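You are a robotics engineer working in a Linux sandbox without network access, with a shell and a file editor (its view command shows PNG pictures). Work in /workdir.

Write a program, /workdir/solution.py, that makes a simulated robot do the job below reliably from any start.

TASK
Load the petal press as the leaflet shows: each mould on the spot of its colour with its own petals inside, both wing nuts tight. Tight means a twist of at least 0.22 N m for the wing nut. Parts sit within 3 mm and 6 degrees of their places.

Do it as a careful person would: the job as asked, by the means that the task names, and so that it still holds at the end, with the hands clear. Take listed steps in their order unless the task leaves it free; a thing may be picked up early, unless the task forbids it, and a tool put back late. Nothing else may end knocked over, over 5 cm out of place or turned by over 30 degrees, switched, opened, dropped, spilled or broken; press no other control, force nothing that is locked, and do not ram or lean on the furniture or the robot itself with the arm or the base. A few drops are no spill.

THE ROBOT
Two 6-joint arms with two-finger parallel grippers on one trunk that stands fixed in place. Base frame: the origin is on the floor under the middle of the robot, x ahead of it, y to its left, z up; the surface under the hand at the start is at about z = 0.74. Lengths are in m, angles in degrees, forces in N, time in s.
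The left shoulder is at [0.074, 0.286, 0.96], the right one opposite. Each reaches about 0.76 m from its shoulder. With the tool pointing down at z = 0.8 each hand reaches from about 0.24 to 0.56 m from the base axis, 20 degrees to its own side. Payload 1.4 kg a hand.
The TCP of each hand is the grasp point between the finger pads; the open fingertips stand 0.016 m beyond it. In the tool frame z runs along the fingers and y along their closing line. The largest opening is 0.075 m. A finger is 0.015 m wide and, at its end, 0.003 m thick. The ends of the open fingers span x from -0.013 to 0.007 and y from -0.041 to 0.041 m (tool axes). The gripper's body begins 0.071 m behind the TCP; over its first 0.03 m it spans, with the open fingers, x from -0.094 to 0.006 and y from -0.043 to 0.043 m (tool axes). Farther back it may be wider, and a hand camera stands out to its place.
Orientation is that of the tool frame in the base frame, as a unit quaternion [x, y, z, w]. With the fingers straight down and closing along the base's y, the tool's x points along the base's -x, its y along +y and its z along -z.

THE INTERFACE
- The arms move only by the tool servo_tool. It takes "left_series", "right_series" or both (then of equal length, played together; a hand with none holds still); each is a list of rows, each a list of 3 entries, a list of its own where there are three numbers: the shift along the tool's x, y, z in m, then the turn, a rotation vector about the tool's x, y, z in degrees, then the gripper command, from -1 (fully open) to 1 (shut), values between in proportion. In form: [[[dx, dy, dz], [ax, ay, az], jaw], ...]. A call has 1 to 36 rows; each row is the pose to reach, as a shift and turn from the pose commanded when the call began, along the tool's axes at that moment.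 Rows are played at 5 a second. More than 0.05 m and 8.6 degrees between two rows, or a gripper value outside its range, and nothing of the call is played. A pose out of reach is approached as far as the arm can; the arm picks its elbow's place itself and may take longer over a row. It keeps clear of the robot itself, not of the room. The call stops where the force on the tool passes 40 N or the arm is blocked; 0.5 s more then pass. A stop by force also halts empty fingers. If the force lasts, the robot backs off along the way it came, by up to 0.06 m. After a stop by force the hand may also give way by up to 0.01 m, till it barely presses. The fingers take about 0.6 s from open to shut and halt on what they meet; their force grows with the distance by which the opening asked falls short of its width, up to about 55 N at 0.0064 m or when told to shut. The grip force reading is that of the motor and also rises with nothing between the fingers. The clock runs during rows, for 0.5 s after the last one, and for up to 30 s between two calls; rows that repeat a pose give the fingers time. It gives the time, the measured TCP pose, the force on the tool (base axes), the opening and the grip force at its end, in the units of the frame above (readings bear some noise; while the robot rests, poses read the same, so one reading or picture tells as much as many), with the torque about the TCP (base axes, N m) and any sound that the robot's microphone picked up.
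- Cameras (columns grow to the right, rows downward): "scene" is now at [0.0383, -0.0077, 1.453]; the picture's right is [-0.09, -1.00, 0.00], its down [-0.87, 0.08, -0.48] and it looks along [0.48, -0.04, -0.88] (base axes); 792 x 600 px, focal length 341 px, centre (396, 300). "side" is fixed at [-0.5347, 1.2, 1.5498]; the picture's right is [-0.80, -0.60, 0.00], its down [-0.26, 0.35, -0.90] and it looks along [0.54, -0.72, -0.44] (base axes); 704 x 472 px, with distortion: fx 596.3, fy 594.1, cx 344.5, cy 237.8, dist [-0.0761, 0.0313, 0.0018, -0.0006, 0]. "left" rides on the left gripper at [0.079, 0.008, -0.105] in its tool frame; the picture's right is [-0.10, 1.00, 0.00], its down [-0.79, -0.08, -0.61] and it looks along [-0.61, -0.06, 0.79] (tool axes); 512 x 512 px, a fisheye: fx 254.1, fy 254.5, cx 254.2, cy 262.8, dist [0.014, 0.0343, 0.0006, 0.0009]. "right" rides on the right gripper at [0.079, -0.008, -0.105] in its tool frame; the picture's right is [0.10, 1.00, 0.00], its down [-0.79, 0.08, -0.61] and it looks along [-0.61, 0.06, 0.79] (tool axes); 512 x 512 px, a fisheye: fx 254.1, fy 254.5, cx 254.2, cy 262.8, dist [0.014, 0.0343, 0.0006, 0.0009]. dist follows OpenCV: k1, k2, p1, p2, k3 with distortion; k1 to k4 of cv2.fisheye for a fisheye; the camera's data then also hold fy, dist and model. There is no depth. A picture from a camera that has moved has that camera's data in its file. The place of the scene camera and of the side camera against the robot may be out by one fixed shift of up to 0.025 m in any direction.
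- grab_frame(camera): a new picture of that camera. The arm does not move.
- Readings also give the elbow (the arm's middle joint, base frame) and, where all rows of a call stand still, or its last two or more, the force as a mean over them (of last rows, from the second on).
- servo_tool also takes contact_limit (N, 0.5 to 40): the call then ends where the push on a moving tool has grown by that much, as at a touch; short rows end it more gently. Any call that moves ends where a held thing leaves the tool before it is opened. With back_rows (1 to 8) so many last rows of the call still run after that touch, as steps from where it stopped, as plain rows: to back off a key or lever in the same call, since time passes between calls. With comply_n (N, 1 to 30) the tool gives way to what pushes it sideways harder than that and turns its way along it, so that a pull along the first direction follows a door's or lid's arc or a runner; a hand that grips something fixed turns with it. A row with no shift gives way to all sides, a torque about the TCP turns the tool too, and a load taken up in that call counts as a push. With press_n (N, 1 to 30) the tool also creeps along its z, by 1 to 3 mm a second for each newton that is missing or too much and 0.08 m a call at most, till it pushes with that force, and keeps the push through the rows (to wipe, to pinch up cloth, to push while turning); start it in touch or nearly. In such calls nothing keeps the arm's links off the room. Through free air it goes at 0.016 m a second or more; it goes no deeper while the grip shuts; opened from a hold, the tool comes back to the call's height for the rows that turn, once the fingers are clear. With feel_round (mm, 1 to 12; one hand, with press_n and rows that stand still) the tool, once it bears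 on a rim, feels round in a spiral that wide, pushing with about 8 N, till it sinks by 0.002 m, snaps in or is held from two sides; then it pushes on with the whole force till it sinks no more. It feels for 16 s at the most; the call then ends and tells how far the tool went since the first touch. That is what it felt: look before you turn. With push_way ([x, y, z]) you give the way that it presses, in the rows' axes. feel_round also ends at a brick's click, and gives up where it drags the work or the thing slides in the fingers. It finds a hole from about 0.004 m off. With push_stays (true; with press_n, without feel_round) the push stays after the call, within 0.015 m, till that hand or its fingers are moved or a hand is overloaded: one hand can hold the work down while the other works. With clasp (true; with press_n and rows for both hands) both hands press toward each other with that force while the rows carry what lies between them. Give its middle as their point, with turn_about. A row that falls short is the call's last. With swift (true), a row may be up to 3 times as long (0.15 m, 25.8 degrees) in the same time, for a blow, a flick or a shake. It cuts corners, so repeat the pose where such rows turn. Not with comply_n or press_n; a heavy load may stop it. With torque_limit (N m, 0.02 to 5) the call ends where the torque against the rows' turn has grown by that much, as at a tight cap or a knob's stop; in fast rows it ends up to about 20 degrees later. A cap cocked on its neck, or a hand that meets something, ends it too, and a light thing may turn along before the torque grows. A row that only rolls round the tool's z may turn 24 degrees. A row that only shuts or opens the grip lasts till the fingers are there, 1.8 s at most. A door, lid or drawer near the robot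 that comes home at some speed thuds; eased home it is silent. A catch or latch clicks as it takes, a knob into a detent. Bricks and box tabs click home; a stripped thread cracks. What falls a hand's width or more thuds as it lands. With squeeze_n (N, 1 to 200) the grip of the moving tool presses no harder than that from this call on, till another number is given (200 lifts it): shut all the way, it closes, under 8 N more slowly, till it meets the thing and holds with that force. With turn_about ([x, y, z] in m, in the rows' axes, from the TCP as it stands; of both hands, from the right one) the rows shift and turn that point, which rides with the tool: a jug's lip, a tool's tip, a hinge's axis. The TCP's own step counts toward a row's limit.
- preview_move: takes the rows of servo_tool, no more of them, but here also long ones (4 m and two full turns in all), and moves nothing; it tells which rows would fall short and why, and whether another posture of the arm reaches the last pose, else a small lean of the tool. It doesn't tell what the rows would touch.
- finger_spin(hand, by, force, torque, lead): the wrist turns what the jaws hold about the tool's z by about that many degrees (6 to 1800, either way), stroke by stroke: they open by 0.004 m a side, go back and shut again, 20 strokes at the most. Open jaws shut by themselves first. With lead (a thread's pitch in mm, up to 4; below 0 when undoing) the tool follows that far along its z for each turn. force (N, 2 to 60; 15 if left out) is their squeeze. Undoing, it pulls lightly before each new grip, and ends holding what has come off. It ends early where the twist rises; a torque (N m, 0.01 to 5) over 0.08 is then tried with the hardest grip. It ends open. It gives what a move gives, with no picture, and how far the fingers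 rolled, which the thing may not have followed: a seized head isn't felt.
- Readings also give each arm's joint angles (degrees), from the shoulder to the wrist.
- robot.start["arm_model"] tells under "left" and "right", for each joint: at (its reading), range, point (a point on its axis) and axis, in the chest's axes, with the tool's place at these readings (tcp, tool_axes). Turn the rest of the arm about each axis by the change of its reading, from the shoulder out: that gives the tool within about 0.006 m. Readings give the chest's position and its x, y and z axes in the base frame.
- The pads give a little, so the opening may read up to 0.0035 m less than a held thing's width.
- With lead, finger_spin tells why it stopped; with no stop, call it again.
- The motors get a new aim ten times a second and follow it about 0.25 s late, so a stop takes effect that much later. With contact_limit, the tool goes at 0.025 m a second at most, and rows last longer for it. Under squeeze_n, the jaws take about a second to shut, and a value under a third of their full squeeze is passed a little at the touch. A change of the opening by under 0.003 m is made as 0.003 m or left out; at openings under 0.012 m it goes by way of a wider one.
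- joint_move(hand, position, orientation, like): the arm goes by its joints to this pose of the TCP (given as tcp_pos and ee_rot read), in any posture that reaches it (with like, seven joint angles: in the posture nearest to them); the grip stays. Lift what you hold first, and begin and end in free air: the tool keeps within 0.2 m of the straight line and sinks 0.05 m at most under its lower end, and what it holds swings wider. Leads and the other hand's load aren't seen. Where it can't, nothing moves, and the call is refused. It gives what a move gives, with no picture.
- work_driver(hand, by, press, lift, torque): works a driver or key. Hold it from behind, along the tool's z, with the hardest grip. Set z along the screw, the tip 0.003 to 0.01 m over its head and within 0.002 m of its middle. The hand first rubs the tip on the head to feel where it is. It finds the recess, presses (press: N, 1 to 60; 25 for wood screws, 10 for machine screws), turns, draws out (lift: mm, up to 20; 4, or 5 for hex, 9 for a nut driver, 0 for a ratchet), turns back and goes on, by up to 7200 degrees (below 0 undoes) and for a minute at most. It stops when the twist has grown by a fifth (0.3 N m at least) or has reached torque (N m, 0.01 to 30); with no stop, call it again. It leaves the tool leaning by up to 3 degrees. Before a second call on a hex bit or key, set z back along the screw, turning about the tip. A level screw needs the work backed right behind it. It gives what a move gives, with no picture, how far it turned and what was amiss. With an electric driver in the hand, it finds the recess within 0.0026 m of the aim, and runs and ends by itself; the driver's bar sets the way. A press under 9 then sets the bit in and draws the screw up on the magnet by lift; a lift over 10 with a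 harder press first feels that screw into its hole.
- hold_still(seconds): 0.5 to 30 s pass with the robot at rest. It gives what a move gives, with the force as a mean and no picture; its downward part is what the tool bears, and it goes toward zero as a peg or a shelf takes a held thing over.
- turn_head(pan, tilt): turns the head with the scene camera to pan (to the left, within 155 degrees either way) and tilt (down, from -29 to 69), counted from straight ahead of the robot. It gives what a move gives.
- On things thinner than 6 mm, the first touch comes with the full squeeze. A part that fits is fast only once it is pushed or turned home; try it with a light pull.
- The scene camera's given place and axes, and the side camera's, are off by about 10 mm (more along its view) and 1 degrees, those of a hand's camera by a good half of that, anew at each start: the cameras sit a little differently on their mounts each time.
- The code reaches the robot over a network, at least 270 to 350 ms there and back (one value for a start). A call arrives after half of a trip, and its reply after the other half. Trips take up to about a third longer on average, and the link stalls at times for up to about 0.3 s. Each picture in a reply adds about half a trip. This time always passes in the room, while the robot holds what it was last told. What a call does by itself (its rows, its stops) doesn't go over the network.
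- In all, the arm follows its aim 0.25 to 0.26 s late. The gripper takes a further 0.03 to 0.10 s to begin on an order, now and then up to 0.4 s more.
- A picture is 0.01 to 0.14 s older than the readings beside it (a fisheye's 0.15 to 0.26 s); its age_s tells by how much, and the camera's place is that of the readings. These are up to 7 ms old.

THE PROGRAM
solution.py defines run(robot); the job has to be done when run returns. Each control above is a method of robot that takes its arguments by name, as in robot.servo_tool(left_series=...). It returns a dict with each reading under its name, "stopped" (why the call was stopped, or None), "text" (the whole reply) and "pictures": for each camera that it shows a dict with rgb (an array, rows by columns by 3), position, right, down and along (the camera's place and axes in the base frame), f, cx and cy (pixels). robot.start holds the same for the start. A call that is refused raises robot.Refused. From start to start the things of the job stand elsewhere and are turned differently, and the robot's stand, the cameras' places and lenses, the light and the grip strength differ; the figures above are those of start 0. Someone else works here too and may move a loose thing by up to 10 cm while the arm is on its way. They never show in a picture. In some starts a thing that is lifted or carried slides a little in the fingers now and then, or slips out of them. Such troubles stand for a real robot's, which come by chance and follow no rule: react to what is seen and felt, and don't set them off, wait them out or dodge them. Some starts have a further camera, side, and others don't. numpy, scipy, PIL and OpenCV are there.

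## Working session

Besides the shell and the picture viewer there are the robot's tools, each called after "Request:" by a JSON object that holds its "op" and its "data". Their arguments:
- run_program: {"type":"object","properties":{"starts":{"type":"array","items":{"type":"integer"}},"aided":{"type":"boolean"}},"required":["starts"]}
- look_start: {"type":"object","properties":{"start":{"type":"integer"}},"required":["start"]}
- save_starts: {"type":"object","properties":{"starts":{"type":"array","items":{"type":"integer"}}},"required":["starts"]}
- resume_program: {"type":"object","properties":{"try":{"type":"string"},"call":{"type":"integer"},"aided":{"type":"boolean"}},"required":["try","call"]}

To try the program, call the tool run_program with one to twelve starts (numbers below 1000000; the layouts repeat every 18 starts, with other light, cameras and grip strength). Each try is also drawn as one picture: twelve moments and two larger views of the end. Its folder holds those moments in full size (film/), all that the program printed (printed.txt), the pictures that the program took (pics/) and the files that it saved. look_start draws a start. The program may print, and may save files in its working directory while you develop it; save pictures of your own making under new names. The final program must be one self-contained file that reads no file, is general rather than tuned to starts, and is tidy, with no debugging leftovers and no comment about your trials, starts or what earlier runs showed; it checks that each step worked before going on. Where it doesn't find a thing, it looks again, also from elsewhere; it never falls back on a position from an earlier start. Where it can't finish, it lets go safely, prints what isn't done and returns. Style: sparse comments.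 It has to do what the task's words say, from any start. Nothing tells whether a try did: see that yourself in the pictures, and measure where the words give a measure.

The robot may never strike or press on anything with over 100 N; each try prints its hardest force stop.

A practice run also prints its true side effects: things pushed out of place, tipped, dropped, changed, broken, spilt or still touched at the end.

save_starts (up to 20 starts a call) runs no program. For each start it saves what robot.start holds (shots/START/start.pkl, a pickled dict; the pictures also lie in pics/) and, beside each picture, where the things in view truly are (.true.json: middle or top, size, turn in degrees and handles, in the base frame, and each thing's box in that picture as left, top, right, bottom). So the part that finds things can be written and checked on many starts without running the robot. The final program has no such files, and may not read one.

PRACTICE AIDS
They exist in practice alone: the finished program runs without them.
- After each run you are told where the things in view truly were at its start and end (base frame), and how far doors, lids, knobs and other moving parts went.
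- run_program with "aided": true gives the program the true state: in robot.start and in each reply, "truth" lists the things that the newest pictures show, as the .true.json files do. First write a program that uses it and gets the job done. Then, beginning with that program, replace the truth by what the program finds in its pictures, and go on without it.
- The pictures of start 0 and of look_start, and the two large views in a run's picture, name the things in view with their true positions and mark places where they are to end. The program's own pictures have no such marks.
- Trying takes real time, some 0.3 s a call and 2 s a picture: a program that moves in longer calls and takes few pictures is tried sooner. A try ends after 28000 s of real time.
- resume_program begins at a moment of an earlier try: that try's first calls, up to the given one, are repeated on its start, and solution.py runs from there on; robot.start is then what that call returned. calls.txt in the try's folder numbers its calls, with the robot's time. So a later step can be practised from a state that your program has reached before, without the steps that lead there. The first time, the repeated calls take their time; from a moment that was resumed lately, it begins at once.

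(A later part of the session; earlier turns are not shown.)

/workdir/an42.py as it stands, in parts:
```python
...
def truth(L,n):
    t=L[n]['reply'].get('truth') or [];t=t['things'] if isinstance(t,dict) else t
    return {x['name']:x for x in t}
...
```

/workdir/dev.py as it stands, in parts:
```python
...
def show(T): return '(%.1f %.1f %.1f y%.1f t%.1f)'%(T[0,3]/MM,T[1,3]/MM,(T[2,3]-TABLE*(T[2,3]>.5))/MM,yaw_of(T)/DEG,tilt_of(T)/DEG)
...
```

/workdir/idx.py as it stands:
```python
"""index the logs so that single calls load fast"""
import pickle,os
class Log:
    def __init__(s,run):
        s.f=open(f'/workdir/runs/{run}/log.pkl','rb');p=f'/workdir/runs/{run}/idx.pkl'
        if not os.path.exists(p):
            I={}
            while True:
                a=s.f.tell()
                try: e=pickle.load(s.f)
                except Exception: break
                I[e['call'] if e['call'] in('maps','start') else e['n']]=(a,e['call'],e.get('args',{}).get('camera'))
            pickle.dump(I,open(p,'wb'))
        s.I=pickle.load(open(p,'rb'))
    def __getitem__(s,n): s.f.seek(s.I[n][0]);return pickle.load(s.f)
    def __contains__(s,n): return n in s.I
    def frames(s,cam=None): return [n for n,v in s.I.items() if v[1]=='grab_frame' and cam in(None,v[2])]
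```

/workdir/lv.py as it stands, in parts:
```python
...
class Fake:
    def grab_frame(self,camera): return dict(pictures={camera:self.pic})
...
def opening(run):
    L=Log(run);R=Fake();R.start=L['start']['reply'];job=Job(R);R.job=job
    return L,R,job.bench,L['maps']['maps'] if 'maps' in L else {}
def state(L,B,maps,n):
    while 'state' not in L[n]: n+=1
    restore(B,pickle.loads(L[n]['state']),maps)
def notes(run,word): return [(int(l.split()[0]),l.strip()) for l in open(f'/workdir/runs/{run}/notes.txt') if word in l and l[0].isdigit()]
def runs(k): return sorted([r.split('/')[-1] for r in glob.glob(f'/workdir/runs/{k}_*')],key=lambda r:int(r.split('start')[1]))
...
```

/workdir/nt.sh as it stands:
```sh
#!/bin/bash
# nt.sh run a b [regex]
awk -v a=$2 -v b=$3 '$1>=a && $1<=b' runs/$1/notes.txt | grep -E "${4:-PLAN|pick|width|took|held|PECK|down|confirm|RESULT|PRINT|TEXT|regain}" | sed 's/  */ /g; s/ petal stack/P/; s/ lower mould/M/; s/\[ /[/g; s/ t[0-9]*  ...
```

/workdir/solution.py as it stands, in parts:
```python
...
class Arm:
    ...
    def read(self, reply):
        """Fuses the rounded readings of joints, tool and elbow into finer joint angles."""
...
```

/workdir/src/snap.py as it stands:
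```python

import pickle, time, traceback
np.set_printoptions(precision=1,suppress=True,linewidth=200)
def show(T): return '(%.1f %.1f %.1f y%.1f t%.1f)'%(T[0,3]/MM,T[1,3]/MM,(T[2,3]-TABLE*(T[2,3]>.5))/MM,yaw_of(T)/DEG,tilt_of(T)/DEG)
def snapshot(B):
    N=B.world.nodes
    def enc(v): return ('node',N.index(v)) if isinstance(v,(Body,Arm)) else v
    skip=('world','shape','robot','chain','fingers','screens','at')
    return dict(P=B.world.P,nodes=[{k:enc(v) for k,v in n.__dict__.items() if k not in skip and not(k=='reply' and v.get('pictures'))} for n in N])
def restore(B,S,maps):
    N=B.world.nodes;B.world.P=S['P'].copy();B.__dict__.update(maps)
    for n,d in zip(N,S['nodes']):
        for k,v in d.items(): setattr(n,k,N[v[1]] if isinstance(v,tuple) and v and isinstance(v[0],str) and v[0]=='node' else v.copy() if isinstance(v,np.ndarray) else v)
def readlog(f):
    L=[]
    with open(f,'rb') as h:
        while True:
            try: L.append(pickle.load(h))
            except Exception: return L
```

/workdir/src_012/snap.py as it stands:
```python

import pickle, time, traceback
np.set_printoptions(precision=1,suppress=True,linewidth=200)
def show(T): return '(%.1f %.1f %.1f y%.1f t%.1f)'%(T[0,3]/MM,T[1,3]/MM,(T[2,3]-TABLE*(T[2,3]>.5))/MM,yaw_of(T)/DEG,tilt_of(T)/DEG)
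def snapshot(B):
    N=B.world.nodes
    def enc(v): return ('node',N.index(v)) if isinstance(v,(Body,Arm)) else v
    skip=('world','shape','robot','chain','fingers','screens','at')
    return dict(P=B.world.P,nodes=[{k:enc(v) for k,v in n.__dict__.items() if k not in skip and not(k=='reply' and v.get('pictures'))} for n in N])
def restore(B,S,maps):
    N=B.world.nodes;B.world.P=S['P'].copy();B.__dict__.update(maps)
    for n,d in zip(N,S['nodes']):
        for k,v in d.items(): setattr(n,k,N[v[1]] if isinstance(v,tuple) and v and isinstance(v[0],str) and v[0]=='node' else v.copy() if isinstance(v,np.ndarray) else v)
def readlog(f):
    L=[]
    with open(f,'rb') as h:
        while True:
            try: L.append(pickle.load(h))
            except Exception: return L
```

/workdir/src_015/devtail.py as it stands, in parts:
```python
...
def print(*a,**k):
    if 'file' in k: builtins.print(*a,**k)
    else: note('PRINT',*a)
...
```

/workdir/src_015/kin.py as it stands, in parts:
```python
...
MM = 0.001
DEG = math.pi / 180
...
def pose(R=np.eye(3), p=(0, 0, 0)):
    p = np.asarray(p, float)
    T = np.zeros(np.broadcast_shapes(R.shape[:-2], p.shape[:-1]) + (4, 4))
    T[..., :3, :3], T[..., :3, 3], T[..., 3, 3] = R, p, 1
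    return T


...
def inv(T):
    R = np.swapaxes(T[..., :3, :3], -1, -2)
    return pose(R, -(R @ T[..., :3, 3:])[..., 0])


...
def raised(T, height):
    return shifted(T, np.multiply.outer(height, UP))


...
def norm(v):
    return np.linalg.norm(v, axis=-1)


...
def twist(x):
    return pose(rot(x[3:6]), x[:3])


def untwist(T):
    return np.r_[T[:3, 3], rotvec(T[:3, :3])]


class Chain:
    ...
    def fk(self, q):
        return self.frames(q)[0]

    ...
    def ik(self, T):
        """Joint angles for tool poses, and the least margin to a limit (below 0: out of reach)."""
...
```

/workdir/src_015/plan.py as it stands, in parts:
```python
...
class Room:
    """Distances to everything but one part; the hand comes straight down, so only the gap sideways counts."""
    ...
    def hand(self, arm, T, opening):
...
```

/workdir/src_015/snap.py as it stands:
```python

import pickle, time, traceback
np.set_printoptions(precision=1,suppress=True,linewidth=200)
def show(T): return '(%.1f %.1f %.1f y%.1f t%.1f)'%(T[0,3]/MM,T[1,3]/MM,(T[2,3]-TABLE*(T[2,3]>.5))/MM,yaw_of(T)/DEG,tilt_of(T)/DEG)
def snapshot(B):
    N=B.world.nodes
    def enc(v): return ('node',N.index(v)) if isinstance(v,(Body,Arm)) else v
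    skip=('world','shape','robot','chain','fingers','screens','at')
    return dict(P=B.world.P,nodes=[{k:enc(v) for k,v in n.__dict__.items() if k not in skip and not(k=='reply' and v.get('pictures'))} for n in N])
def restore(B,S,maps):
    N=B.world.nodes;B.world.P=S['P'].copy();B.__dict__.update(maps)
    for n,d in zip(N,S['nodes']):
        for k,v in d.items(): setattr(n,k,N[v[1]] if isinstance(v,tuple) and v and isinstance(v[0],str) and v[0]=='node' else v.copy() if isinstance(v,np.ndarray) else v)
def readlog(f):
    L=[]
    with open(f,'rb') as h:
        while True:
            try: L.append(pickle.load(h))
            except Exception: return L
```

```bash
cd /workdir && ./nt.sh 015_start19 300 362 'PLAN|pick|PECK|RESULT|PRINT|seek|down|confirm|held|took|TEXT|missed: \[\(' 190; cat lv.py | head -60
```

```text
301 held white lid [2.4 4.1 16.1] 0.84 [3.9 0. 20.6]
305 PECK white lid 0 -1.25 [-3.9 -3.1 8.5] [-1. 0.6 -0.1] 0.89 [4. 0. 20.5]
309 PECK white lid 1 6.49 [1.4 -0.7 1.1] [-0.2 0.3 0.1] 0.94 [4. 0. 20.5]
310 down [-1.6 -1.7 2.5]
313 confirm white lid 0.96 0.85 [0.6 -0.7 0.6 0.3 0.6 0.2]
313 RESULT white lid True True [0.5 -0.4 0.8] [0.4 0.8 0.1] support 0.97 0.96
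313 PLAN teal lid left 39 44.0 9.8 False (587.4 426.1 -0.0 y-61.4 t0.0) (400.0 300.0 0.0 y-150.0 t0.0)
319 pick teal lid off [1.6 2.1 2.2] [-0. -0.1 -0. ] support 0.67
322 pick teal lid off [2.1 0.7 0.4] [-0.1 0.3 -0.1] support 0.64
324 took teal lid [9.2 0.1 20.6] 0.64
332 PLAN teal lid left 0 54.0 1.7 True (401.0 299.2 0.0 y-149.9 t0.0) (406.8 7.1 34.9 y84.5 t0.1)
338 pick teal lid off [-0.2 0.2 -1.1] [0.1 0.1 -0. ] support 0.98
340 took teal lid [-1. 0. 18.3] 0.95
343 track left camera 0.83 missed: [('yellow lid', 141, 0.0), ('yellowM', 16, 0.0)]
343 held teal lid [1.3 -2.1 19.6] 0.81 [-0.9 0.1 18.4]
345 track left camera 0.83 missed: [('yellow lid', 146, 0.0), ('yellowM', 19, 0.18)]
347 track left camera 0.83 missed: [('yellow lid', 149, 0.0), ('yellowM', 23, 0.0)]
347 PECK teal lid 0 6.58 [0.2 -0.7 1.1] [-0. 0.3 -0.1] 0.89 [-1. 0.1 18.2]
348 down [0.7 -1.7 1.1]
351 track left camera 0.88 missed: [('yellow lid', 131, 0.0), ('yellowM', 19, 0.0)]
351 confirm teal lid 0.91 0.76 [0.1 -2.3 0.9 0.3 0.8 0. ]
351 RESULT teal lid True True [0.2 -1.3 1.3] [0.1 1.5 0.1] support 0.88 0.91
353 track head camera 0.83 missed: [('yellow lid', 36, 0.04)]
353 seek yellow lid 0.31 (460.5 92.1 0.0 y-108.0 t0.0)
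353 PLAN sleeve 1 left -10 17.5 2.1 True (489.0 62.6 -0.1 y-120.0 t0.0) (416.2 106.1 15.9 y-125.5 t0.1)
357 track left camera 0.69 missed: [('yellow lid', 50, 0.28), ('yellowM', 24, 0.0)]
360 track left camera 0.68 missed: [('yellow lid', 44, 0.35), ('yellowM', 20, 0.0)]
360 pick sleeve 1 off [-0.7 -0.7 2.5] [0.2 -0. 0.1] support 0.7
"""lv.py run n1 n2 ... [o] [c=x0,y0,x1,y1] [s=scale] [k=cols] : pictures of a log (o: overlay of the state after it)"""
from dev import *
import dev
exec(open('/workdir/src/snap.py').read())
class Fake:
    def grab_frame(self,camera): return dict(pictures={camera:self.pic})
from idx import Log
def opening(run):
    L=Log(run);R=Fake();R.start=L['start']['reply'];job=Job(R);R.job=job
    return L,R,job.bench,L['maps']['maps'] if 'maps' in L else {}
def state(L,B,maps,n):
    while 'state' not in L[n]: n+=1
    restore(B,pickle.loads(L[n]['state']),maps)
def notes(run,word): return [(int(l.split()[0]),l.strip()) for l in open(f'/workdir/runs/{run}/notes.txt') if word in l and l[0].isdigit()]
def runs(k): return sorted([r.split('/')[-1] for r in glob.glob(f'/workdir/runs/{k}_*')],key=lambda r:int(r.split('start')[1]))
def pic(e):
    c,p=list(e['reply']['pictures'].items())[0];return c,dict(p,rgb=cv2.imdecode(p['rgb'],1))
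if __name__=='__main__':
    A=sys.argv[2:];O=dict(a.split('=') for a in A if '=' in a);L,R,B,maps=opening(sys.argv[1]);ims=[]
    crop=eval(O.get('c','110,130,400,390'));s=int(O.get('s',2))
    for n in [int(a) for a in A if a.isdigit()]:
        while L[n]['call']!='grab_frame': n+=1
        c,p=pic(L[n]);v=View(p)
        if 'o' in A and n+1 in L:
            restore(B,pickle.loads(L[n+1]['state']),maps);a=B.arms[c=='right'];v.pose=(B.head if c=='scene' else a.camera).pose()
            m=draw(v,solids(B.parts),[] if c=='scene' else [(sh,nd.pose()) for sh,nd in a.screens],s,crop)
        else:
            m=cv2.resize((255*np.clip(p['rgb'][crop[1]:crop[3],crop[0]:crop[2],::-1]/255,0,1)**float(O.get('g',.8))).astype('uint8'),None,fx=s,fy=s,interpolation=cv2.INTER_CUBIC)
        m=np.ascontiguousarray(m);cv2.putText(m,'%d %s'%(n,c),(5,18),0,0.6,(0,255,255),2);ims.append(m)
    mont(ims,O.get('f','a.png'),int(O.get('k',min(3,len(ims)))),1,flip=False)
```

```bash
cd /workdir && python lv.py 015_start19 313 343 351 357 378 388 o c=0,0,512,512 s=1 k=3 && ls runs/015_start19 && cat runs/015_start19/printed.txt | tail -30
```

```text
calls.txt
film
film.png
idx.pkl
log.pkl
notes.txt
pics
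printed.txt
solution.py
['clamp bar is not fitted', 'washer 1 is not fitted', 'washer 2 is not fitted'] t 2027
real 3407 cpu 95 calls 851
```

View /workdir/a.png

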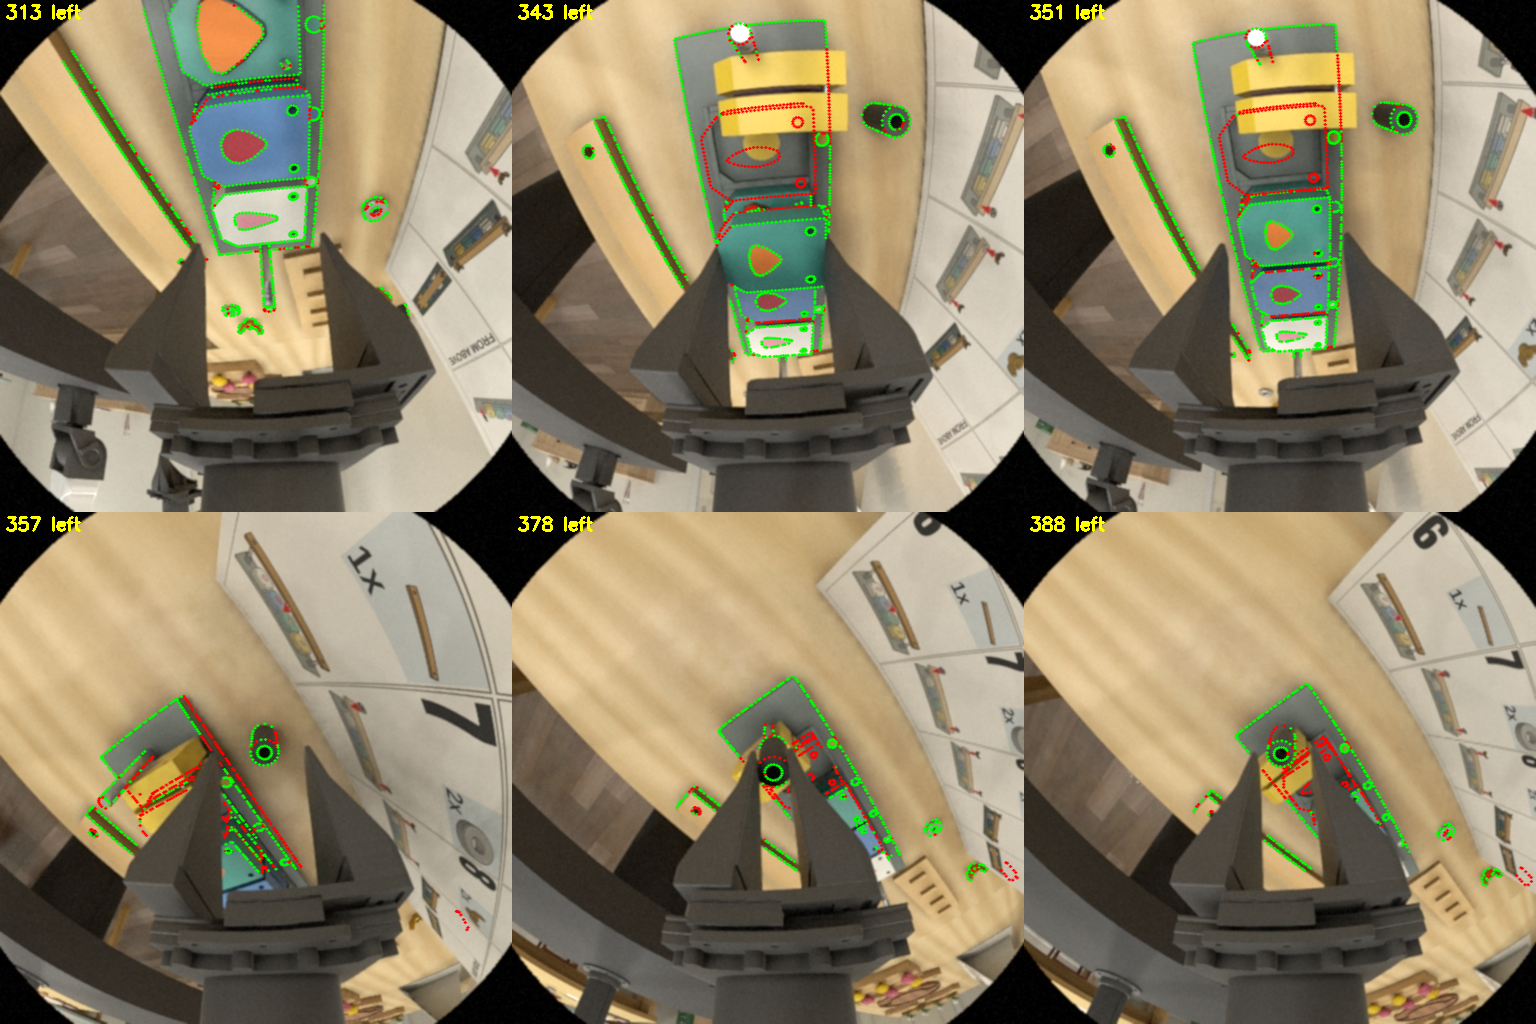

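```bash
cd /workdir && cat an42.py | head -20; cat > an47.py <<'E'
from lv import *
L,R,B,maps=opening(sys.argv[1]);w=sys.argv[2]
last=None
for n in range(int(sys.argv[3]),int(sys.argv[4])):
    if n not in L: continue
    e=L[n];tr=e['reply'].get('truth')
    if not tr: continue
    items=tr if isinstance(tr,list) else [x for v in tr.values() for x in (v if isinstance(v,list) else [v])]
    for x in items:
        s=str(x)
        if w in s: print(n,e['call'],s[:200])
E
python an47.py 015_start19 yellow 270 345 | awk '{print substr($0,1,170)}' | head -60; ./nt.sh 015_start19 230 302 'PLAN|RESULT|PRINT' 190
```

```text
from lv import *
N=dict(pink='cosmos',red='rose',orange='poppy',purple='lily')
def truth(L,n):
    t=L[n]['reply'].get('truth') or [];t=t['things'] if isinstance(t,dict) else t
    return {x['name']:x for x in t}
if __name__=='__main__':
  L=opening('012_start13')[0]
  for k,v in truth(L,5).items(): print(k,v.get('size'),v.get('foot_top_z'),end='; ')
  print()
  for run,c,ns in(('012_start13','purple',range(228,352)),('012_start12','pink',range(186,336)),('012_start2','orange',range(230,270))):
    L=opening(run)[0];last=None
    for n in ns:
        if L[n]['call']!='grab_frame': continue
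        t=truth(L,n).get(N[c]+' petal stack')
        if t:
            s=(t['centre'],t.get('yaw'),t.get('tilt'),t.get('foot_top_z'))
            if s!=last and t['centre'][2]<.779: print(run[9:],n,*s)
            last=s
270 servo_tool {'name': 'yellow lower mould', 'centre': [0.417, 0.058, 0.769], 'size': [0.044, 0.054, 0.027], 'yaw': 84.0, 'tilt': 0, 'foot_top_z': [0.756, 0.783]}
270 servo_tool {'name': 'yellow mould lid', 'centre': [0.342, 0.447, 0.747], 'size': [0.044, 0.054, 0.014], 'yaw': 24.0, 'tilt': 0, 'foot_top_z': [0.74, 0.754]}
271 grab_frame {'name': 'yellow lower mould', 'centre': [0.417, 0.058, 0.769], 'size': [0.044, 0.054, 0.027], 'yaw': 84.0, 'tilt': 0, 'foot_top_z': [0.756, 0.783]}
271 grab_frame {'name': 'yellow mould lid', 'centre': [0.342, 0.447, 0.747], 'size': [0.044, 0.054, 0.014], 'yaw': 24.0, 'tilt': 0, 'foot_top_z': [0.74, 0.754]}
272 servo_tool {'name': 'yellow lower mould', 'centre': [0.417, 0.058, 0.769], 'size': [0.044, 0.054, 0.027], 'yaw': 84.0, 'tilt': 0, 'foot_top_z': [0.756, 0.783]}
272 servo_tool {'name': 'yellow mould lid', 'centre': [0.342, 0.447, 0.747], 'size': [0.044, 0.054, 0.014], 'yaw': 24.0, 'tilt': 0, 'foot_top_z': [0.74, 0.754]}
273 servo_tool {'name': 'yellow lower mould', 'centre': [0.417, 0.058, 0.769], 'size': [0.044, 0.054, 0.027], 'yaw': 84.0, 'tilt': 0, 'foot_top_z': [0.756, 0.783]}
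273 servo_tool {'name': 'yellow mould lid', 'centre': [0.342, 0.447, 0.747], 'size': [0.044, 0.054, 0.014], 'yaw': 24.0, 'tilt': 0, 'foot_top_z': [0.74, 0.754]}
274 grab_frame {'name': 'yellow lower mould', 'centre': [0.417, 0.058, 0.769], 'size': [0.044, 0.054, 0.027], 'yaw': 84.0, 'tilt': 0, 'foot_top_z': [0.756, 0.783]}
274 grab_frame {'name': 'yellow mould lid', 'centre': [0.342, 0.447, 0.747], 'size': [0.044, 0.054, 0.014], 'yaw': 24.0, 'tilt': 0, 'foot_top_z': [0.74, 0.754]}
275 servo_tool {'name': 'yellow lower mould', 'centre': [0.417, 0.058, 0.769], 'size': [0.044, 0.054, 0.027], 'yaw': 84.0, 'tilt': 0, 'foot_top_z': [0.756, 0.783]}
275 servo_tool {'name': 'yellow mould lid', 'centre': [0.342, 0.447, 0.747], 'size': [0.044, 0.054, 0.014], 'yaw': 24.0, 'tilt': 0, 'foot_top_z': [0.74, 0.754]}
276 servo_tool {'name': 'yellow lower mould', 'centre': [0.417, 0.058, 0.769], 'size': [0.044, 0.054, 0.027], 'yaw': 84.0, 'tilt': 0, 'foot_top_z': [0.756, 0.783]}
276 servo_tool {'name': 'yellow mould lid', 'centre': [0.342, 0.447, 0.747], 'size': [0.044, 0.054, 0.014], 'yaw': 24.0, 'tilt': 0, 'foot_top_z': [0.74, 0.754]}
277 grab_frame {'name': 'yellow lower mould', 'centre': [0.417, 0.058, 0.769], 'size': [0.044, 0.054, 0.027], 'yaw': 84.0, 'tilt': 0, 'foot_top_z': [0.756, 0.783]}
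277 grab_frame {'name': 'yellow mould lid', 'centre': [0.342, 0.447, 0.747], 'size': [0.044, 0.054, 0.014], 'yaw': 24.0, 'tilt': 0, 'foot_top_z': [0.74, 0.754]}
278 servo_tool {'name': 'yellow lower mould', 'centre': [0.417, 0.058, 0.769], 'size': [0.044, 0.054, 0.027], 'yaw': 84.0, 'tilt': 0, 'foot_top_z': [0.756, 0.783]}
278 servo_tool {'name': 'yellow mould lid', 'centre': [0.342, 0.447, 0.747], 'size': [0.044, 0.054, 0.014], 'yaw': 24.0, 'tilt': 0, 'foot_top_z': [0.74, 0.754]}
279 grab_frame {'name': 'yellow lower mould', 'centre': [0.417, 0.058, 0.769], 'size': [0.044, 0.054, 0.027], 'yaw': 84.0, 'tilt': 0, 'foot_top_z': [0.756, 0.783]}
279 grab_frame {'name': 'yellow mould lid', 'centre': [0.342, 0.447, 0.747], 'size': [0.044, 0.054, 0.014], 'yaw': 24.0, 'tilt': 0, 'foot_top_z': [0.74, 0.754]}
280 servo_tool {'name': 'yellow lower mould', 'centre': [0.417, 0.058, 0.769], 'size': [0.044, 0.054, 0.027], 'yaw': 84.0, 'tilt': 0, 'foot_top_z': [0.756, 0.783]}
280 servo_tool {'name': 'yellow mould lid', 'centre': [0.342, 0.447, 0.766], 'size': [0.044, 0.054, 0.014], 'yaw': 24.0, 'tilt': 0, 'foot_top_z': [0.759, 0.773]}
281 servo_tool {'name': 'yellow lower mould', 'centre': [0.417, 0.058, 0.769], 'size': [0.044, 0.054, 0.027], 'yaw': 84.0, 'tilt': 0, 'foot_top_z': [0.756, 0.783]}
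281 servo_tool {'name': 'yellow mould lid', 'centre': [0.419, 0.059, 0.803], 'size': [0.044, 0.054, 0.014], 'yaw': 85.0, 'tilt': 1, 'foot_top_z': [0.796, 0.811]}
282 grab_frame {'name': 'yellow lower mould', 'centre': [0.417, 0.058, 0.769], 'size': [0.044, 0.054, 0.027], 'yaw': 84.0, 'tilt': 0, 'foot_top_z': [0.756, 0.783]}
282 grab_frame {'name': 'yellow mould lid', 'centre': [0.419, 0.059, 0.803], 'size': [0.044, 0.054, 0.014], 'yaw': 85.0, 'tilt': 1, 'foot_top_z': [0.796, 0.811]}
283 servo_tool {'name': 'yellow lower mould', 'centre': [0.417, 0.058, 0.769], 'size': [0.044, 0.054, 0.027], 'yaw': 84.0, 'tilt': 0, 'foot_top_z': [0.756, 0.783]}
283 servo_tool {'name': 'yellow mould lid', 'centre': [0.417, 0.058, 0.796], 'size': [0.044, 0.054, 0.014], 'yaw': 85.0, 'tilt': 1, 'foot_top_z': [0.788, 0.803]}
284 grab_frame {'name': 'yellow lower mould', 'centre': [0.417, 0.058, 0.769], 'size': [0.044, 0.054, 0.027], 'yaw': 84.0, 'tilt': 0, 'foot_top_z': [0.756, 0.783]}
284 grab_frame {'name': 'yellow mould lid', 'centre': [0.417, 0.058, 0.796], 'size': [0.044, 0.054, 0.014], 'yaw': 85.0, 'tilt': 1, 'foot_top_z': [0.788, 0.803]}
285 servo_tool {'name': 'yellow lower mould', 'centre': [0.417, 0.058, 0.769], 'size': [0.044, 0.054, 0.027], 'yaw': 85.0, 'tilt': 0, 'foot_top_z': [0.756, 0.783]}
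285 servo_tool {'name': 'yellow mould lid', 'centre': [0.417, 0.058, 0.782], 'size': [0.044, 0.054, 0.014], 'yaw': 84.0, 'tilt': 1, 'foot_top_z': [0.774, 0.79]}
286 grab_frame {'name': 'yellow lower mould', 'centre': [0.417, 0.058, 0.769], 'size': [0.044, 0.054, 0.027], 'yaw': 85.0, 'tilt': 0, 'foot_top_z': [0.756, 0.783]}
286 grab_frame {'name': 'yellow mould lid', 'centre': [0.417, 0.058, 0.782], 'size': [0.044, 0.054, 0.014], 'yaw': 84.0, 'tilt': 1, 'foot_top_z': [0.774, 0.79]}
287 servo_tool {'name': 'yellow lower mould', 'centre': [0.417, 0.057, 0.769], 'size': [0.044, 0.054, 0.027], 'yaw': 84.0, 'tilt': 0, 'foot_top_z': [0.756, 0.783]}
287 servo_tool {'name': 'yellow mould lid', 'centre': [0.417, 0.057, 0.782], 'size': [0.044, 0.054, 0.014], 'yaw': 85.0, 'tilt': 1, 'foot_top_z': [0.775, 0.789]}
288 servo_tool {'name': 'yellow lower mould', 'centre': [0.417, 0.057, 0.769], 'size': [0.044, 0.054, 0.027], 'yaw': 84.0, 'tilt': 0, 'foot_top_z': [0.756, 0.783]}
288 servo_tool {'name': 'yellow mould lid', 'centre': [0.417, 0.057, 0.782], 'size': [0.044, 0.054, 0.014], 'yaw': 85.0, 'tilt': 0, 'foot_top_z': [0.775, 0.789]}
289 servo_tool {'name': 'yellow lower mould', 'centre': [0.417, 0.057, 0.769], 'size': [0.044, 0.054, 0.027], 'yaw': 84.0, 'tilt': 0, 'foot_top_z': [0.756, 0.783]}
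289 servo_tool {'name': 'yellow mould lid', 'centre': [0.417, 0.057, 0.782], 'size': [0.044, 0.054, 0.014], 'yaw': 85.0, 'tilt': 0, 'foot_top_z': [0.775, 0.789]}
290 grab_frame {'name': 'yellow lower mould', 'centre': [0.417, 0.057, 0.769], 'size': [0.044, 0.054, 0.027], 'yaw': 84.0, 'tilt': 0, 'foot_top_z': [0.756, 0.783]}
290 grab_frame {'name': 'yellow mould lid', 'centre': [0.417, 0.057, 0.782], 'size': [0.044, 0.054, 0.014], 'yaw': 85.0, 'tilt': 0, 'foot_top_z': [0.775, 0.789]}
291 joint_move {'name': 'yellow lower mould', 'centre': [0.417, 0.057, 0.769], 'size': [0.044, 0.054, 0.027], 'yaw': 84.0, 'tilt': 0, 'foot_top_z': [0.756, 0.783]}
291 joint_move {'name': 'yellow mould lid', 'centre': [0.417, 0.057, 0.782], 'size': [0.044, 0.054, 0.014], 'yaw': 85.0, 'tilt': 0, 'foot_top_z': [0.775, 0.789]}
292 servo_tool {'name': 'yellow lower mould', 'centre': [0.417, 0.057, 0.769], 'size': [0.044, 0.054, 0.027], 'yaw': 84.0, 'tilt': 0, 'foot_top_z': [0.756, 0.783]}
292 servo_tool {'name': 'yellow mould lid', 'centre': [0.417, 0.057, 0.782], 'size': [0.044, 0.054, 0.014], 'yaw': 85.0, 'tilt': 0, 'foot_top_z': [0.775, 0.789]}
293 grab_frame {'name': 'yellow lower mould', 'centre': [0.417, 0.057, 0.769], 'size': [0.044, 0.054, 0.027], 'yaw': 84.0, 'tilt': 0, 'foot_top_z': [0.756, 0.783]}
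293 grab_frame {'name': 'yellow mould lid', 'centre': [0.417, 0.057, 0.782], 'size': [0.044, 0.054, 0.014], 'yaw': 85.0, 'tilt': 0, 'foot_top_z': [0.775, 0.789]}
294 servo_tool {'name': 'yellow lower mould', 'centre': [0.417, 0.057, 0.769], 'size': [0.044, 0.054, 0.027], 'yaw': 84.0, 'tilt': 0, 'foot_top_z': [0.756, 0.783]}
294 servo_tool {'name': 'yellow mould lid', 'centre': [0.417, 0.057, 0.782], 'size': [0.044, 0.054, 0.014], 'yaw': 85.0, 'tilt': 0, 'foot_top_z': [0.775, 0.789]}
295 servo_tool {'name': 'yellow lower mould', 'centre': [0.417, 0.057, 0.769], 'size': [0.044, 0.054, 0.027], 'yaw': 84.0, 'tilt': 0, 'foot_top_z': [0.756, 0.783]}
295 servo_tool {'name': 'yellow mould lid', 'centre': [0.417, 0.057, 0.782], 'size': [0.044, 0.054, 0.014], 'yaw': 85.0, 'tilt': 0, 'foot_top_z': [0.775, 0.789]}
296 grab_frame {'name': 'yellow lower mould', 'centre': [0.417, 0.057, 0.769], 'size': [0.044, 0.054, 0.027], 'yaw': 84.0, 'tilt': 0, 'foot_top_z': [0.756, 0.783]}
296 grab_frame {'name': 'yellow mould lid', 'centre': [0.417, 0.057, 0.782], 'size': [0.044, 0.054, 0.014], 'yaw': 85.0, 'tilt': 0, 'foot_top_z': [0.775, 0.789]}
297 servo_tool {'name': 'yellow lower mould', 'centre': [0.417, 0.057, 0.769], 'size': [0.044, 0.054, 0.027], 'yaw': 84.0, 'tilt': 0, 'foot_top_z': [0.756, 0.783]}
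297 servo_tool {'name': 'yellow mould lid', 'centre': [0.417, 0.057, 0.782], 'size': [0.044, 0.054, 0.014], 'yaw': 85.0, 'tilt': 0, 'foot_top_z': [0.775, 0.789]}
298 grab_frame {'name': 'yellow lower mould', 'centre': [0.417, 0.057, 0.769], 'size': [0.044, 0.054, 0.027], 'yaw': 84.0, 'tilt': 0, 'foot_top_z': [0.756, 0.783]}
298 grab_frame {'name': 'yellow mould lid', 'centre': [0.417, 0.057, 0.782], 'size': [0.044, 0.054, 0.014], 'yaw': 85.0, 'tilt': 0, 'foot_top_z': [0.775, 0.789]}
299 servo_tool {'name': 'yellow lower mould', 'centre': [0.417, 0.057, 0.769], 'size': [0.044, 0.054, 0.027], 'yaw': 84.0, 'tilt': 0, 'foot_top_z': [0.756, 0.783]}
299 servo_tool {'name': 'yellow mould lid', 'centre': [0.417, 0.057, 0.782], 'size': [0.044, 0.054, 0.014], 'yaw': 85.0, 'tilt': 0, 'foot_top_z': [0.775, 0.789]}
241 PLAN blue lid left 8 44.0 2.9 True (423.9 434.9 0.0 y59.6 t0.0) (401.9 -41.8 34.9 y84.4 t0.1)
268 RESULT blue lid True True [-1.1 0.9 2.5] [1.5 0.7 0.1] support 0.8 0.78
268 PLAN yellow lid left -10 54.0 2.0 True (337.8 448.0 0.0 y24.0 t0.0) (411.9 56.9 34.9 y84.3 t0.1)
290 RESULT yellow lid True True [-1.3 -0.3 1.8] [-0.2 0.2 -0.1] support 0.97 0.95
290 PLAN white lid left 15 54.0 2.9 True (312.6 200.2 0.1 y143.4 t0.0) (396.8 -91.4 34.9 y84.4 t0.1)
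```

```bash
cd /workdir && cat > an47.py <<'E'
"""collateral motion: things that moved although they were not the part in hand"""
from an42 import *
M={'cosmos':'pink','rose':'red','poppy':'orange','lily':'purple'}
def mine(k):
    k=k.replace('mould lid','lid')
    for a,b in M.items(): k=k.replace(a,b)
    return k
for run in (runs(sys.argv[1]) if len(sys.argv[1])==3 else [sys.argv[1]]):
    L=opening(run)[0];plans=[(n,l.split('PLAN ')[1]) for n,l in notes(run,'PLAN')]+[(n,'nut') for n,l in notes(run,'WRENCH')];plans.sort();last={};n=1
    while n in L:
        cur=([p for m,p in plans if m<n] or [''])[-1]
        for k,t in truth(L,n).items():
            c=np.array(t.get('centre',t.get('top',(0,0,0))))
            if k in last:
                m,c0=last[k];d=(c-c0)/MM
                kk=mine(k);tgt=cur.startswith(kk) or any(w in kk and w in cur for w in('sleeve','washer','bar'))
                if norm(d)>float(sys.argv[2]) and not(tgt and n-m<3): print(run[9:],m,n,L[n]['call'],k,d,'during',cur[:28])
            last[k]=(n,c)
        n+=1
E
python an47.py 015 2.4 | cut -c1-150 | head -70
```

```text
19 314 315 servo_tool yellow lower mould [14. 24. 14.] during teal lid left 39 44.0 9.8 Fa
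19 314 315 servo_tool lily petal stack [14. 26. 11.] during teal lid left 39 44.0 9.8 Fa
19 314 315 servo_tool yellow mould lid [16. 36. -1.] during teal lid left 39 44.0 9.8 Fa
19 372 373 servo_tool yellow lower mould [-25.   1.   0.] during sleeve 1 left -10 17.5 2.1 T
19 372 373 servo_tool lily petal stack [-25.   2.   0.] during sleeve 1 left -10 17.5 2.1 T
19 372 373 servo_tool yellow mould lid [-27.   1.   1.] during sleeve 1 left -10 17.5 2.1 T
19 702 703 servo_tool yellow lower mould [ 1. -4. -1.] during clamp bar left 0 32.0 3.4 Tr
19 702 703 servo_tool lily petal stack [ 1. -2. -1.] during clamp bar left 0 32.0 3.4 Tr
```

```bash
cd /workdir && cat > an48.py <<'E'
from an42 import *
run,n=sys.argv[1],int(sys.argv[2])
L,R,B,maps=opening(run);state(L,B,maps,n)
e=L[n];name=[k for k in e['args'] if 'series' in k][0];arm=B.arms[name[0]=='r'];rows=e['args'][name]
print(L[n-1]['call'],L[n-1]['reply']['text'][-300:] if L[n-1]['call']=='joint_move' else '')
T0=arm.chain.fk(arm.goal);room=Room(B,[arm.holding]);print('q',arm.q/DEG,show(arm.pose()),arm.width/MM,len(rows),e['reply']['t']-L[n-1]['reply']['t'])
for r in rows:
    T=T0@twist(np.r_[r[0],np.radians(r[1])]);q=arm.chain.ik(T[None])[0][0]+arm.bias;P=arm.pose(q=q)
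    print(q/DEG,P[:3,3]/MM,'lean',round(math.degrees(math.acos(-P[2,2]))),'gap',room.hand(arm,P[None],(1-r[2])/2*.075)/MM,round(r[2],2))
E
python an48.py 015_start19 315; sed -n 312,318p runs/015_start19/calls.txt | cut -c1-200; cat src/kin.py | sed -n 95,171p
```

```text
joint_move t_moment: [-0.03, 0.03, 0.0]
right_width: 0.0
right_grip_force: 23.7
right_joint angles: [-75.2, -4.9, 0.0, 110.5, 74.5, 90.1, -0.1]
right_elbow: [0.0588, -0.2982, 1.223]
chest position: [0.0001, 0.0, 0.9601]
chest axes: [[1.0, 0.0, 0.0], [0.0, 1.0, 0.0], [0.0, 0.0, 1.0]]
head pan, tilt: [0.0, 58.1]
q [-47.5  67.7  33.7  71.   10.6  48.8] (398.3 -88.4 86.8 y-87.2 t163.9) 64.89999999999999 31 7.2000000000000455
[-47.5  67.7  33.7  71.   10.6  48.8] [398.3 -88.4 826.8] lean 16 gap [15.] -0.97
[-44.6  58.8  49.6  62.4   9.2  44.7] [409.1 -58.4 832.9] lean 16 gap [15.] -0.97
[-41.6  53.3  60.3  55.8   7.8  40.7] [419.8 -28.3 832.9] lean 17 gap [15.] -0.97
[-38.3  49.1  68.2  50.6   6.4  36.9] [430.5   1.7 832.9] lean 18 gap [15.] -0.97
[-35.   45.7  74.2  46.5   5.   33.2] [441.2  31.8 834.3] lean 19 gap [15.] -0.97
[-31.5  42.6  78.5  43.9   3.7  29.7] [451.9  61.8 840.4] lean 20 gap [15.] -0.97
[-27.9  40.4  82.4  40.6   2.4  26.3] [462.7  91.9 840.4] lean 21 gap [15.] -0.97
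[-24.2  38.5  85.   38.4   1.2  22.9] [473.4 121.9 844.6] lean 22 gap [15.] -0.97
[-20.5  37.3  87.3  35.8   0.   19.6] [484.1 152.  844.6] lean 24 gap [15.] -0.97
[-18.6  38.5  89.7  31.4  -0.6  17.9] [490.1 166.7 827.5] lean 25 gap [15.] -0.97
[-16.8  39.7  92.1  27.1  -1.1  16.2] [494.8 182.  810.7] lean 25 gap [15.] -0.97
[-13.1  39.6  93.1  24.6  -2.3  12.9] [505.5 212.  808.9] lean 27 gap [15.] -0.97
[-9.4 40.  93.4 22.4 -3.5  9.5] [516.3 242.1 807. ] lean 29 gap [15.] -0.97
[-5.8 40.8 93.  20.4 -4.7  6. ] [527.  272.1 805.1] lean 30 gap [15.] -0.97
[-2.4 42.  92.  18.7 -5.9  2.4] [537.7 302.2 803.2] lean 32 gap [15.] -0.97
[ 0.9 43.5 90.4 17.2 -7.3 -1.4] [548.4 332.2 801.3] lean 34 gap [15.] -0.97
[ 4.  45.4 88.1 16.1 -8.7 -5.3] [559.1 362.3 799.4] lean 35 gap [15.] -0.97
[  6.9  47.6  85.1  15.3 -10.3  -9.3] [569.8 392.3 797.5] lean 37 gap [14.5] -0.97
[  9.7  50.2  81.4  14.9 -12.  -13.5] [580.6 422.4 795.6] lean 39 gap [1.4] -0.97
[  9.7  50.3  81.5  14.8 -12.  -13.5] [580.6 422.4 794.7] lean 39 gap [1.4] -0.97
[ 10.3  52.4  79.8  16.7 -10.3 -12.2] [576.1 424.2 780.5] lean 36 gap [2.7] -0.97
[  9.1  48.4  83.   13.  -13.5 -14.6] [584.3 420.5 808.1] lean 41 gap [0.8] -0.97
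[ 10.2  52.1  80.1  16.5 -10.6 -12.4] [576.8 424.  782.5] lean 37 gap [2.5] -0.97
[  9.2  48.7  82.7  13.3 -13.3 -14.5] [583.7 420.8 805.9] lean 41 gap [0.8] -0.97
[ 10.1  51.8  80.3  16.2 -10.8 -12.6] [577.5 423.7 784.7] lean 37 gap [2.3] -0.97
[  9.3  49.   82.5  13.6 -13.  -14.3] [583.1 421.1 803.8] lean 41 gap [0.9] -0.97
[ 10.1  51.5  80.5  15.9 -11.1 -12.8] [578.1 423.4 786.8] lean 38 gap [2.1] -0.97
[  9.4  49.3  82.3  13.9 -12.8 -14.1] [582.5 421.4 801.6] lean 40 gap [1.] -0.97
[ 10.   51.2  80.8  15.6 -11.3 -13. ] [578.8 423.1 788.9] lean 38 gap [1.9] -0.97
[  9.5  49.6  82.   14.1 -12.5 -13.9] [581.9 421.7 799.5] lean 40 gap [1.1] -0.97
[  9.7  50.3  81.5  14.8 -12.  -13.5] [580.6 422.4 794.7] lean 39 gap [1.4] -0.97
312 767.5 s servo_tool
313 767.8 s grab_frame
314 770.0 s joint_move
315 777.2 s servo_tool
316 777.5 s grab_frame
317 781.0 s servo_tool
318 784.5 s servo_tool

def twist(x):
    return pose(rot(x[3:6]), x[:3])


def untwist(T):
    return np.r_[T[:3, 3], rotvec(T[:3, :3])]


class Chain:
    """Closed-form kinematics; the left arm's readings are mirrored onto the right arm's convention."""
    HUB, UPPER, FORE, CRANK, WRIST = 0.02, 0.264, 0.245, 0.06, 0.074
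    HAND = np.array([0.044, 0.0, 0.1663])
    ALIGN = np.array([[0, 0, 1.0], [0, 1, 0], [-1, 0, 0]])
    LOW = np.radians([-140, -88, 27, -88, -88, -118])
    HIGH = np.radians([140, 118, 175, 88, 88, 118])

    def __init__(self, side):
        self.side = side
        self.root = np.array([0.06, 0.3 * side, 0.96])

    def joints(self, reading):
        q = np.radians(np.array(reading)[[0, 1, 3, 4, 5, 6]] - [0, 0, 0, 0, 90, 0])
        return q * [-self.side, 1, 1, 1, -self.side, -self.side]

    def reading(self, q):
        angles = np.degrees(q * [-self.side, 1, 1, 1, -self.side, -self.side]) + [0, 0, 0, 0, 90, 0]
        return np.insert(angles, 2, 0).tolist()

    def frames(self, q):
        A = rot_axis(2, q[0])
        B = A @ rot_axis(1, q[1] + q[2] - math.pi / 2)
        C = B @ rot_axis(1, q[3])
        R = C @ rot_axis(2, -q[4]) @ rot_axis(0, q[5]) @ self.ALIGN
        shoulder = self.root + self.HUB * A[:, 0]
        elbow = shoulder + self.UPPER * (A[:, 0] * math.sin(q[1]) + UP * math.cos(q[1]))
        pitch = elbow + B @ (self.FORE, 0, self.CRANK)
        wrist = pitch + self.WRIST * C[:, 0]
        points = np.array([self.root, shoulder, elbow, pitch, wrist, wrist])
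        axes = np.array([UP, A[:, 1], A[:, 1], A[:, 1], -C[:, 2], R[:, 2]])
        return pose(R, wrist + R @ self.HAND), points, axes

    def fk(self, q):
        return self.frames(q)[0]

    def jacobian(self, q):
        T, points, axes = self.frames(q)
        return np.c_[np.cross(axes, T[:3, 3] - points), axes].T

    def ik(self, T):
        """Joint angles for tool poses, and the least margin to a limit (below 0: out of reach)."""
        R = T[..., :3, :3]
        w = T[..., :3, 3] - R @ self.HAND - self.root
        swing = np.arctan2(w[..., 1], w[..., 0])
        M = rot_axis(2, -swing) @ R @ self.ALIGN.T
        pitch = np.arctan2(-M[..., 2, 0], M[..., 0, 0])
        sway = -np.arcsin(np.clip(M[..., 1, 0], -1, 1))
        roll = np.arctan2(-M[..., 1, 2], M[..., 1, 1])
        r = np.hypot(w[..., 0], w[..., 1]) - self.HUB - self.WRIST * np.cos(pitch)
        h = w[..., 2] + self.WRIST * np.sin(pitch)
        fore = math.hypot(self.FORE, self.CRANK)
        c = (r * r + h * h - self.UPPER ** 2 - fore ** 2) / (2 * self.UPPER * fore)
        bend = np.arccos(np.clip(c, -1, 1))
        lift = np.arctan2(r, h) - np.arctan2(fore * np.sin(bend), self.UPPER + fore * np.cos(bend))
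        elbow = bend + math.atan2(self.CRANK, self.FORE)
        q = np.stack([swing, lift, elbow, pitch - lift - elbow + math.pi / 2, sway, roll], -1)
        return q, self.margin(q)

    def margin(self, q):
        return np.minimum(q - self.LOW, self.HIGH - q).min(-1)

    def wrist(self, T):
        """The frame of the wrist's motor for tool poses; the motor stands out along its x."""
        centre = T[..., :3, 3] - T[..., :3, :3] @ self.HAND
        side = unit(np.cross(UP, centre - self.root))
        out = unit(np.cross(T[..., :3, 2], side))
        return pose(np.stack([out, side, np.cross(out, side)], -1), centre)
```

```bash
cd /workdir && cat > an49.py <<'E'
"""things that moved while no hand held anything"""
from an42 import *
for run in sum((runs(k) for k in sys.argv[2:]),[]):
    try: L=opening(run)[0]
    except Exception as x: print(run,x);continue
    last={};n=1;shut=[0]
    while n in L:
        r=L[n]['reply'];held=any(r.get(a+'_grip_force',0)>2 and r.get(a+'_width',0)>.006 for a in('left','right'))
        if held: shut.append(n)
        for k,t in truth(L,n).items():
            c=np.array(t.get('centre',t.get('top',(0,0,0))))
            if k in last:
                m,c0,y0=last[k];d=(c-c0)/MM
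                if norm(d[:2])>float(sys.argv[1]) and shut[-1]<m-1: print(run,m,n,L[n]['call'],k,d,y0,t.get('yaw'),t.get('tilt'),'t',round(r.get('t',0)))
            last[k]=(n,c,t.get('yaw'))
        n+=1
E
python an49.py 5 015 012 | cut -c1-150 | head -70
```

```text
015_start19 314 315 servo_tool yellow lower mould [14. 24. 14.] 84.0 -97.0 93 t 777
015_start19 314 315 servo_tool lily petal stack [14. 26. 11.] 84.0 -90.0 94 t 777
015_start19 314 315 servo_tool yellow mould lid [16. 36. -1.] 85.0 -70.0 94 t 777
015_start20 72 73 servo_tool yellow lower mould [-3. 88.  0.] 120.0 117.0 0 t 191
015_start22 36 37 servo_tool blue lower mould [-88. -35.   0.] -97.0 -86.0 0 t 110
015_start32 18 19 servo_tool teal lower mould [-73.  61.   0.] -102.0 -89.0 0 t 63
012_start13 173 174 servo_tool poppy petal stack [ 48.  10. -16.] -89.0 -128.0 0 t 427
```

```bash
cd /workdir && cat > mkprobe.py <<'E'
from an42 import *
L,R,B,maps=opening('015_start19');state(L,B,maps,315)
rows=L[315]['args']['left_series'];arm=B.arms[0];T0=arm.chain.fk(arm.goal)
src=open('src/devhead.py').read()+open('src/kin.py').read()+'''
ROWS=%r
T0=np.array(%r)
def run(robot):
    path=[T0@twist(np.r_[r[0],np.radians(r[1])]) for r in ROWS[:12]]
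    cur=[T0]
    def play(P,tag):
        for k in range(0,len(P),36):
            S=inv(cur[0]);rows=[]
            for T in P[k:k+36]:
                x=untwist(S@T);rows.append([x[:3].tolist(),np.degrees(x[3:]).tolist(),-.97])
            r=robot.servo_tool(left_series=rows);cur[0]=P[k:k+36][-1]
        t=robot.grab_frame(camera='scene').get('truth') or []
        t=t['things'] if isinstance(t,dict) else t
        print(tag,r['stopped'],r['left_tcp_pos'],[(x['centre'],x['tilt']) for x in t if 'yellow mould lid' in x['name']])
    def slow(P,n):
        return [a@twist(untwist(inv(a)@b)*s/n) for a,b in zip(P,P[1:]) for s in range(1,n+1)]
    def up(h): return [raised(T,h*min(1,max(0,i-.5)/1.5)) for i,T in enumerate(path)]
    play(slow(up(0),5),'slow 0');play(slow(up(0)[::-1],5),'back')
    for h in(.03,.02,.01,.005,0):
        play(up(h),'fast %%g'%%h);play(slow(up(h)[::-1],5),'back')
'''%(rows,T0.tolist())
open('solution.py','w').write(src)
E
python mkprobe.py && python -c "import solution" && cat src/devhead.py && sed -n 1,30p src/kin.py
```

```text
import os
os.environ['OPENBLAS_NUM_THREADS']='1'
import math
from collections import namedtuple

import cv2
import numpy as np
from scipy.ndimage import maximum_filter1d, minimum_filter1d
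from scipy.spatial import ConvexHull
from scipy.spatial.transform import Rotation

MM = 0.001
DEG = math.pi / 180
TABLE = 0.74
UP = np.array([0.0, 0.0, 1.0])
DOWN = np.diag([-1.0, 1.0, -1.0])


# ---------------------------------------------------------------- geometry

def rot(v):
    return cv2.Rodrigues(np.array(v, float).reshape(3))[0]


def rotvec(R):
    return Rotation.from_matrix(R).as_rotvec()


def rot_axis(k, a):
    a = np.asarray(a, float)
    R = np.zeros(a.shape + (3, 3))
    i, j = (k + 1) % 3, (k + 2) % 3
```

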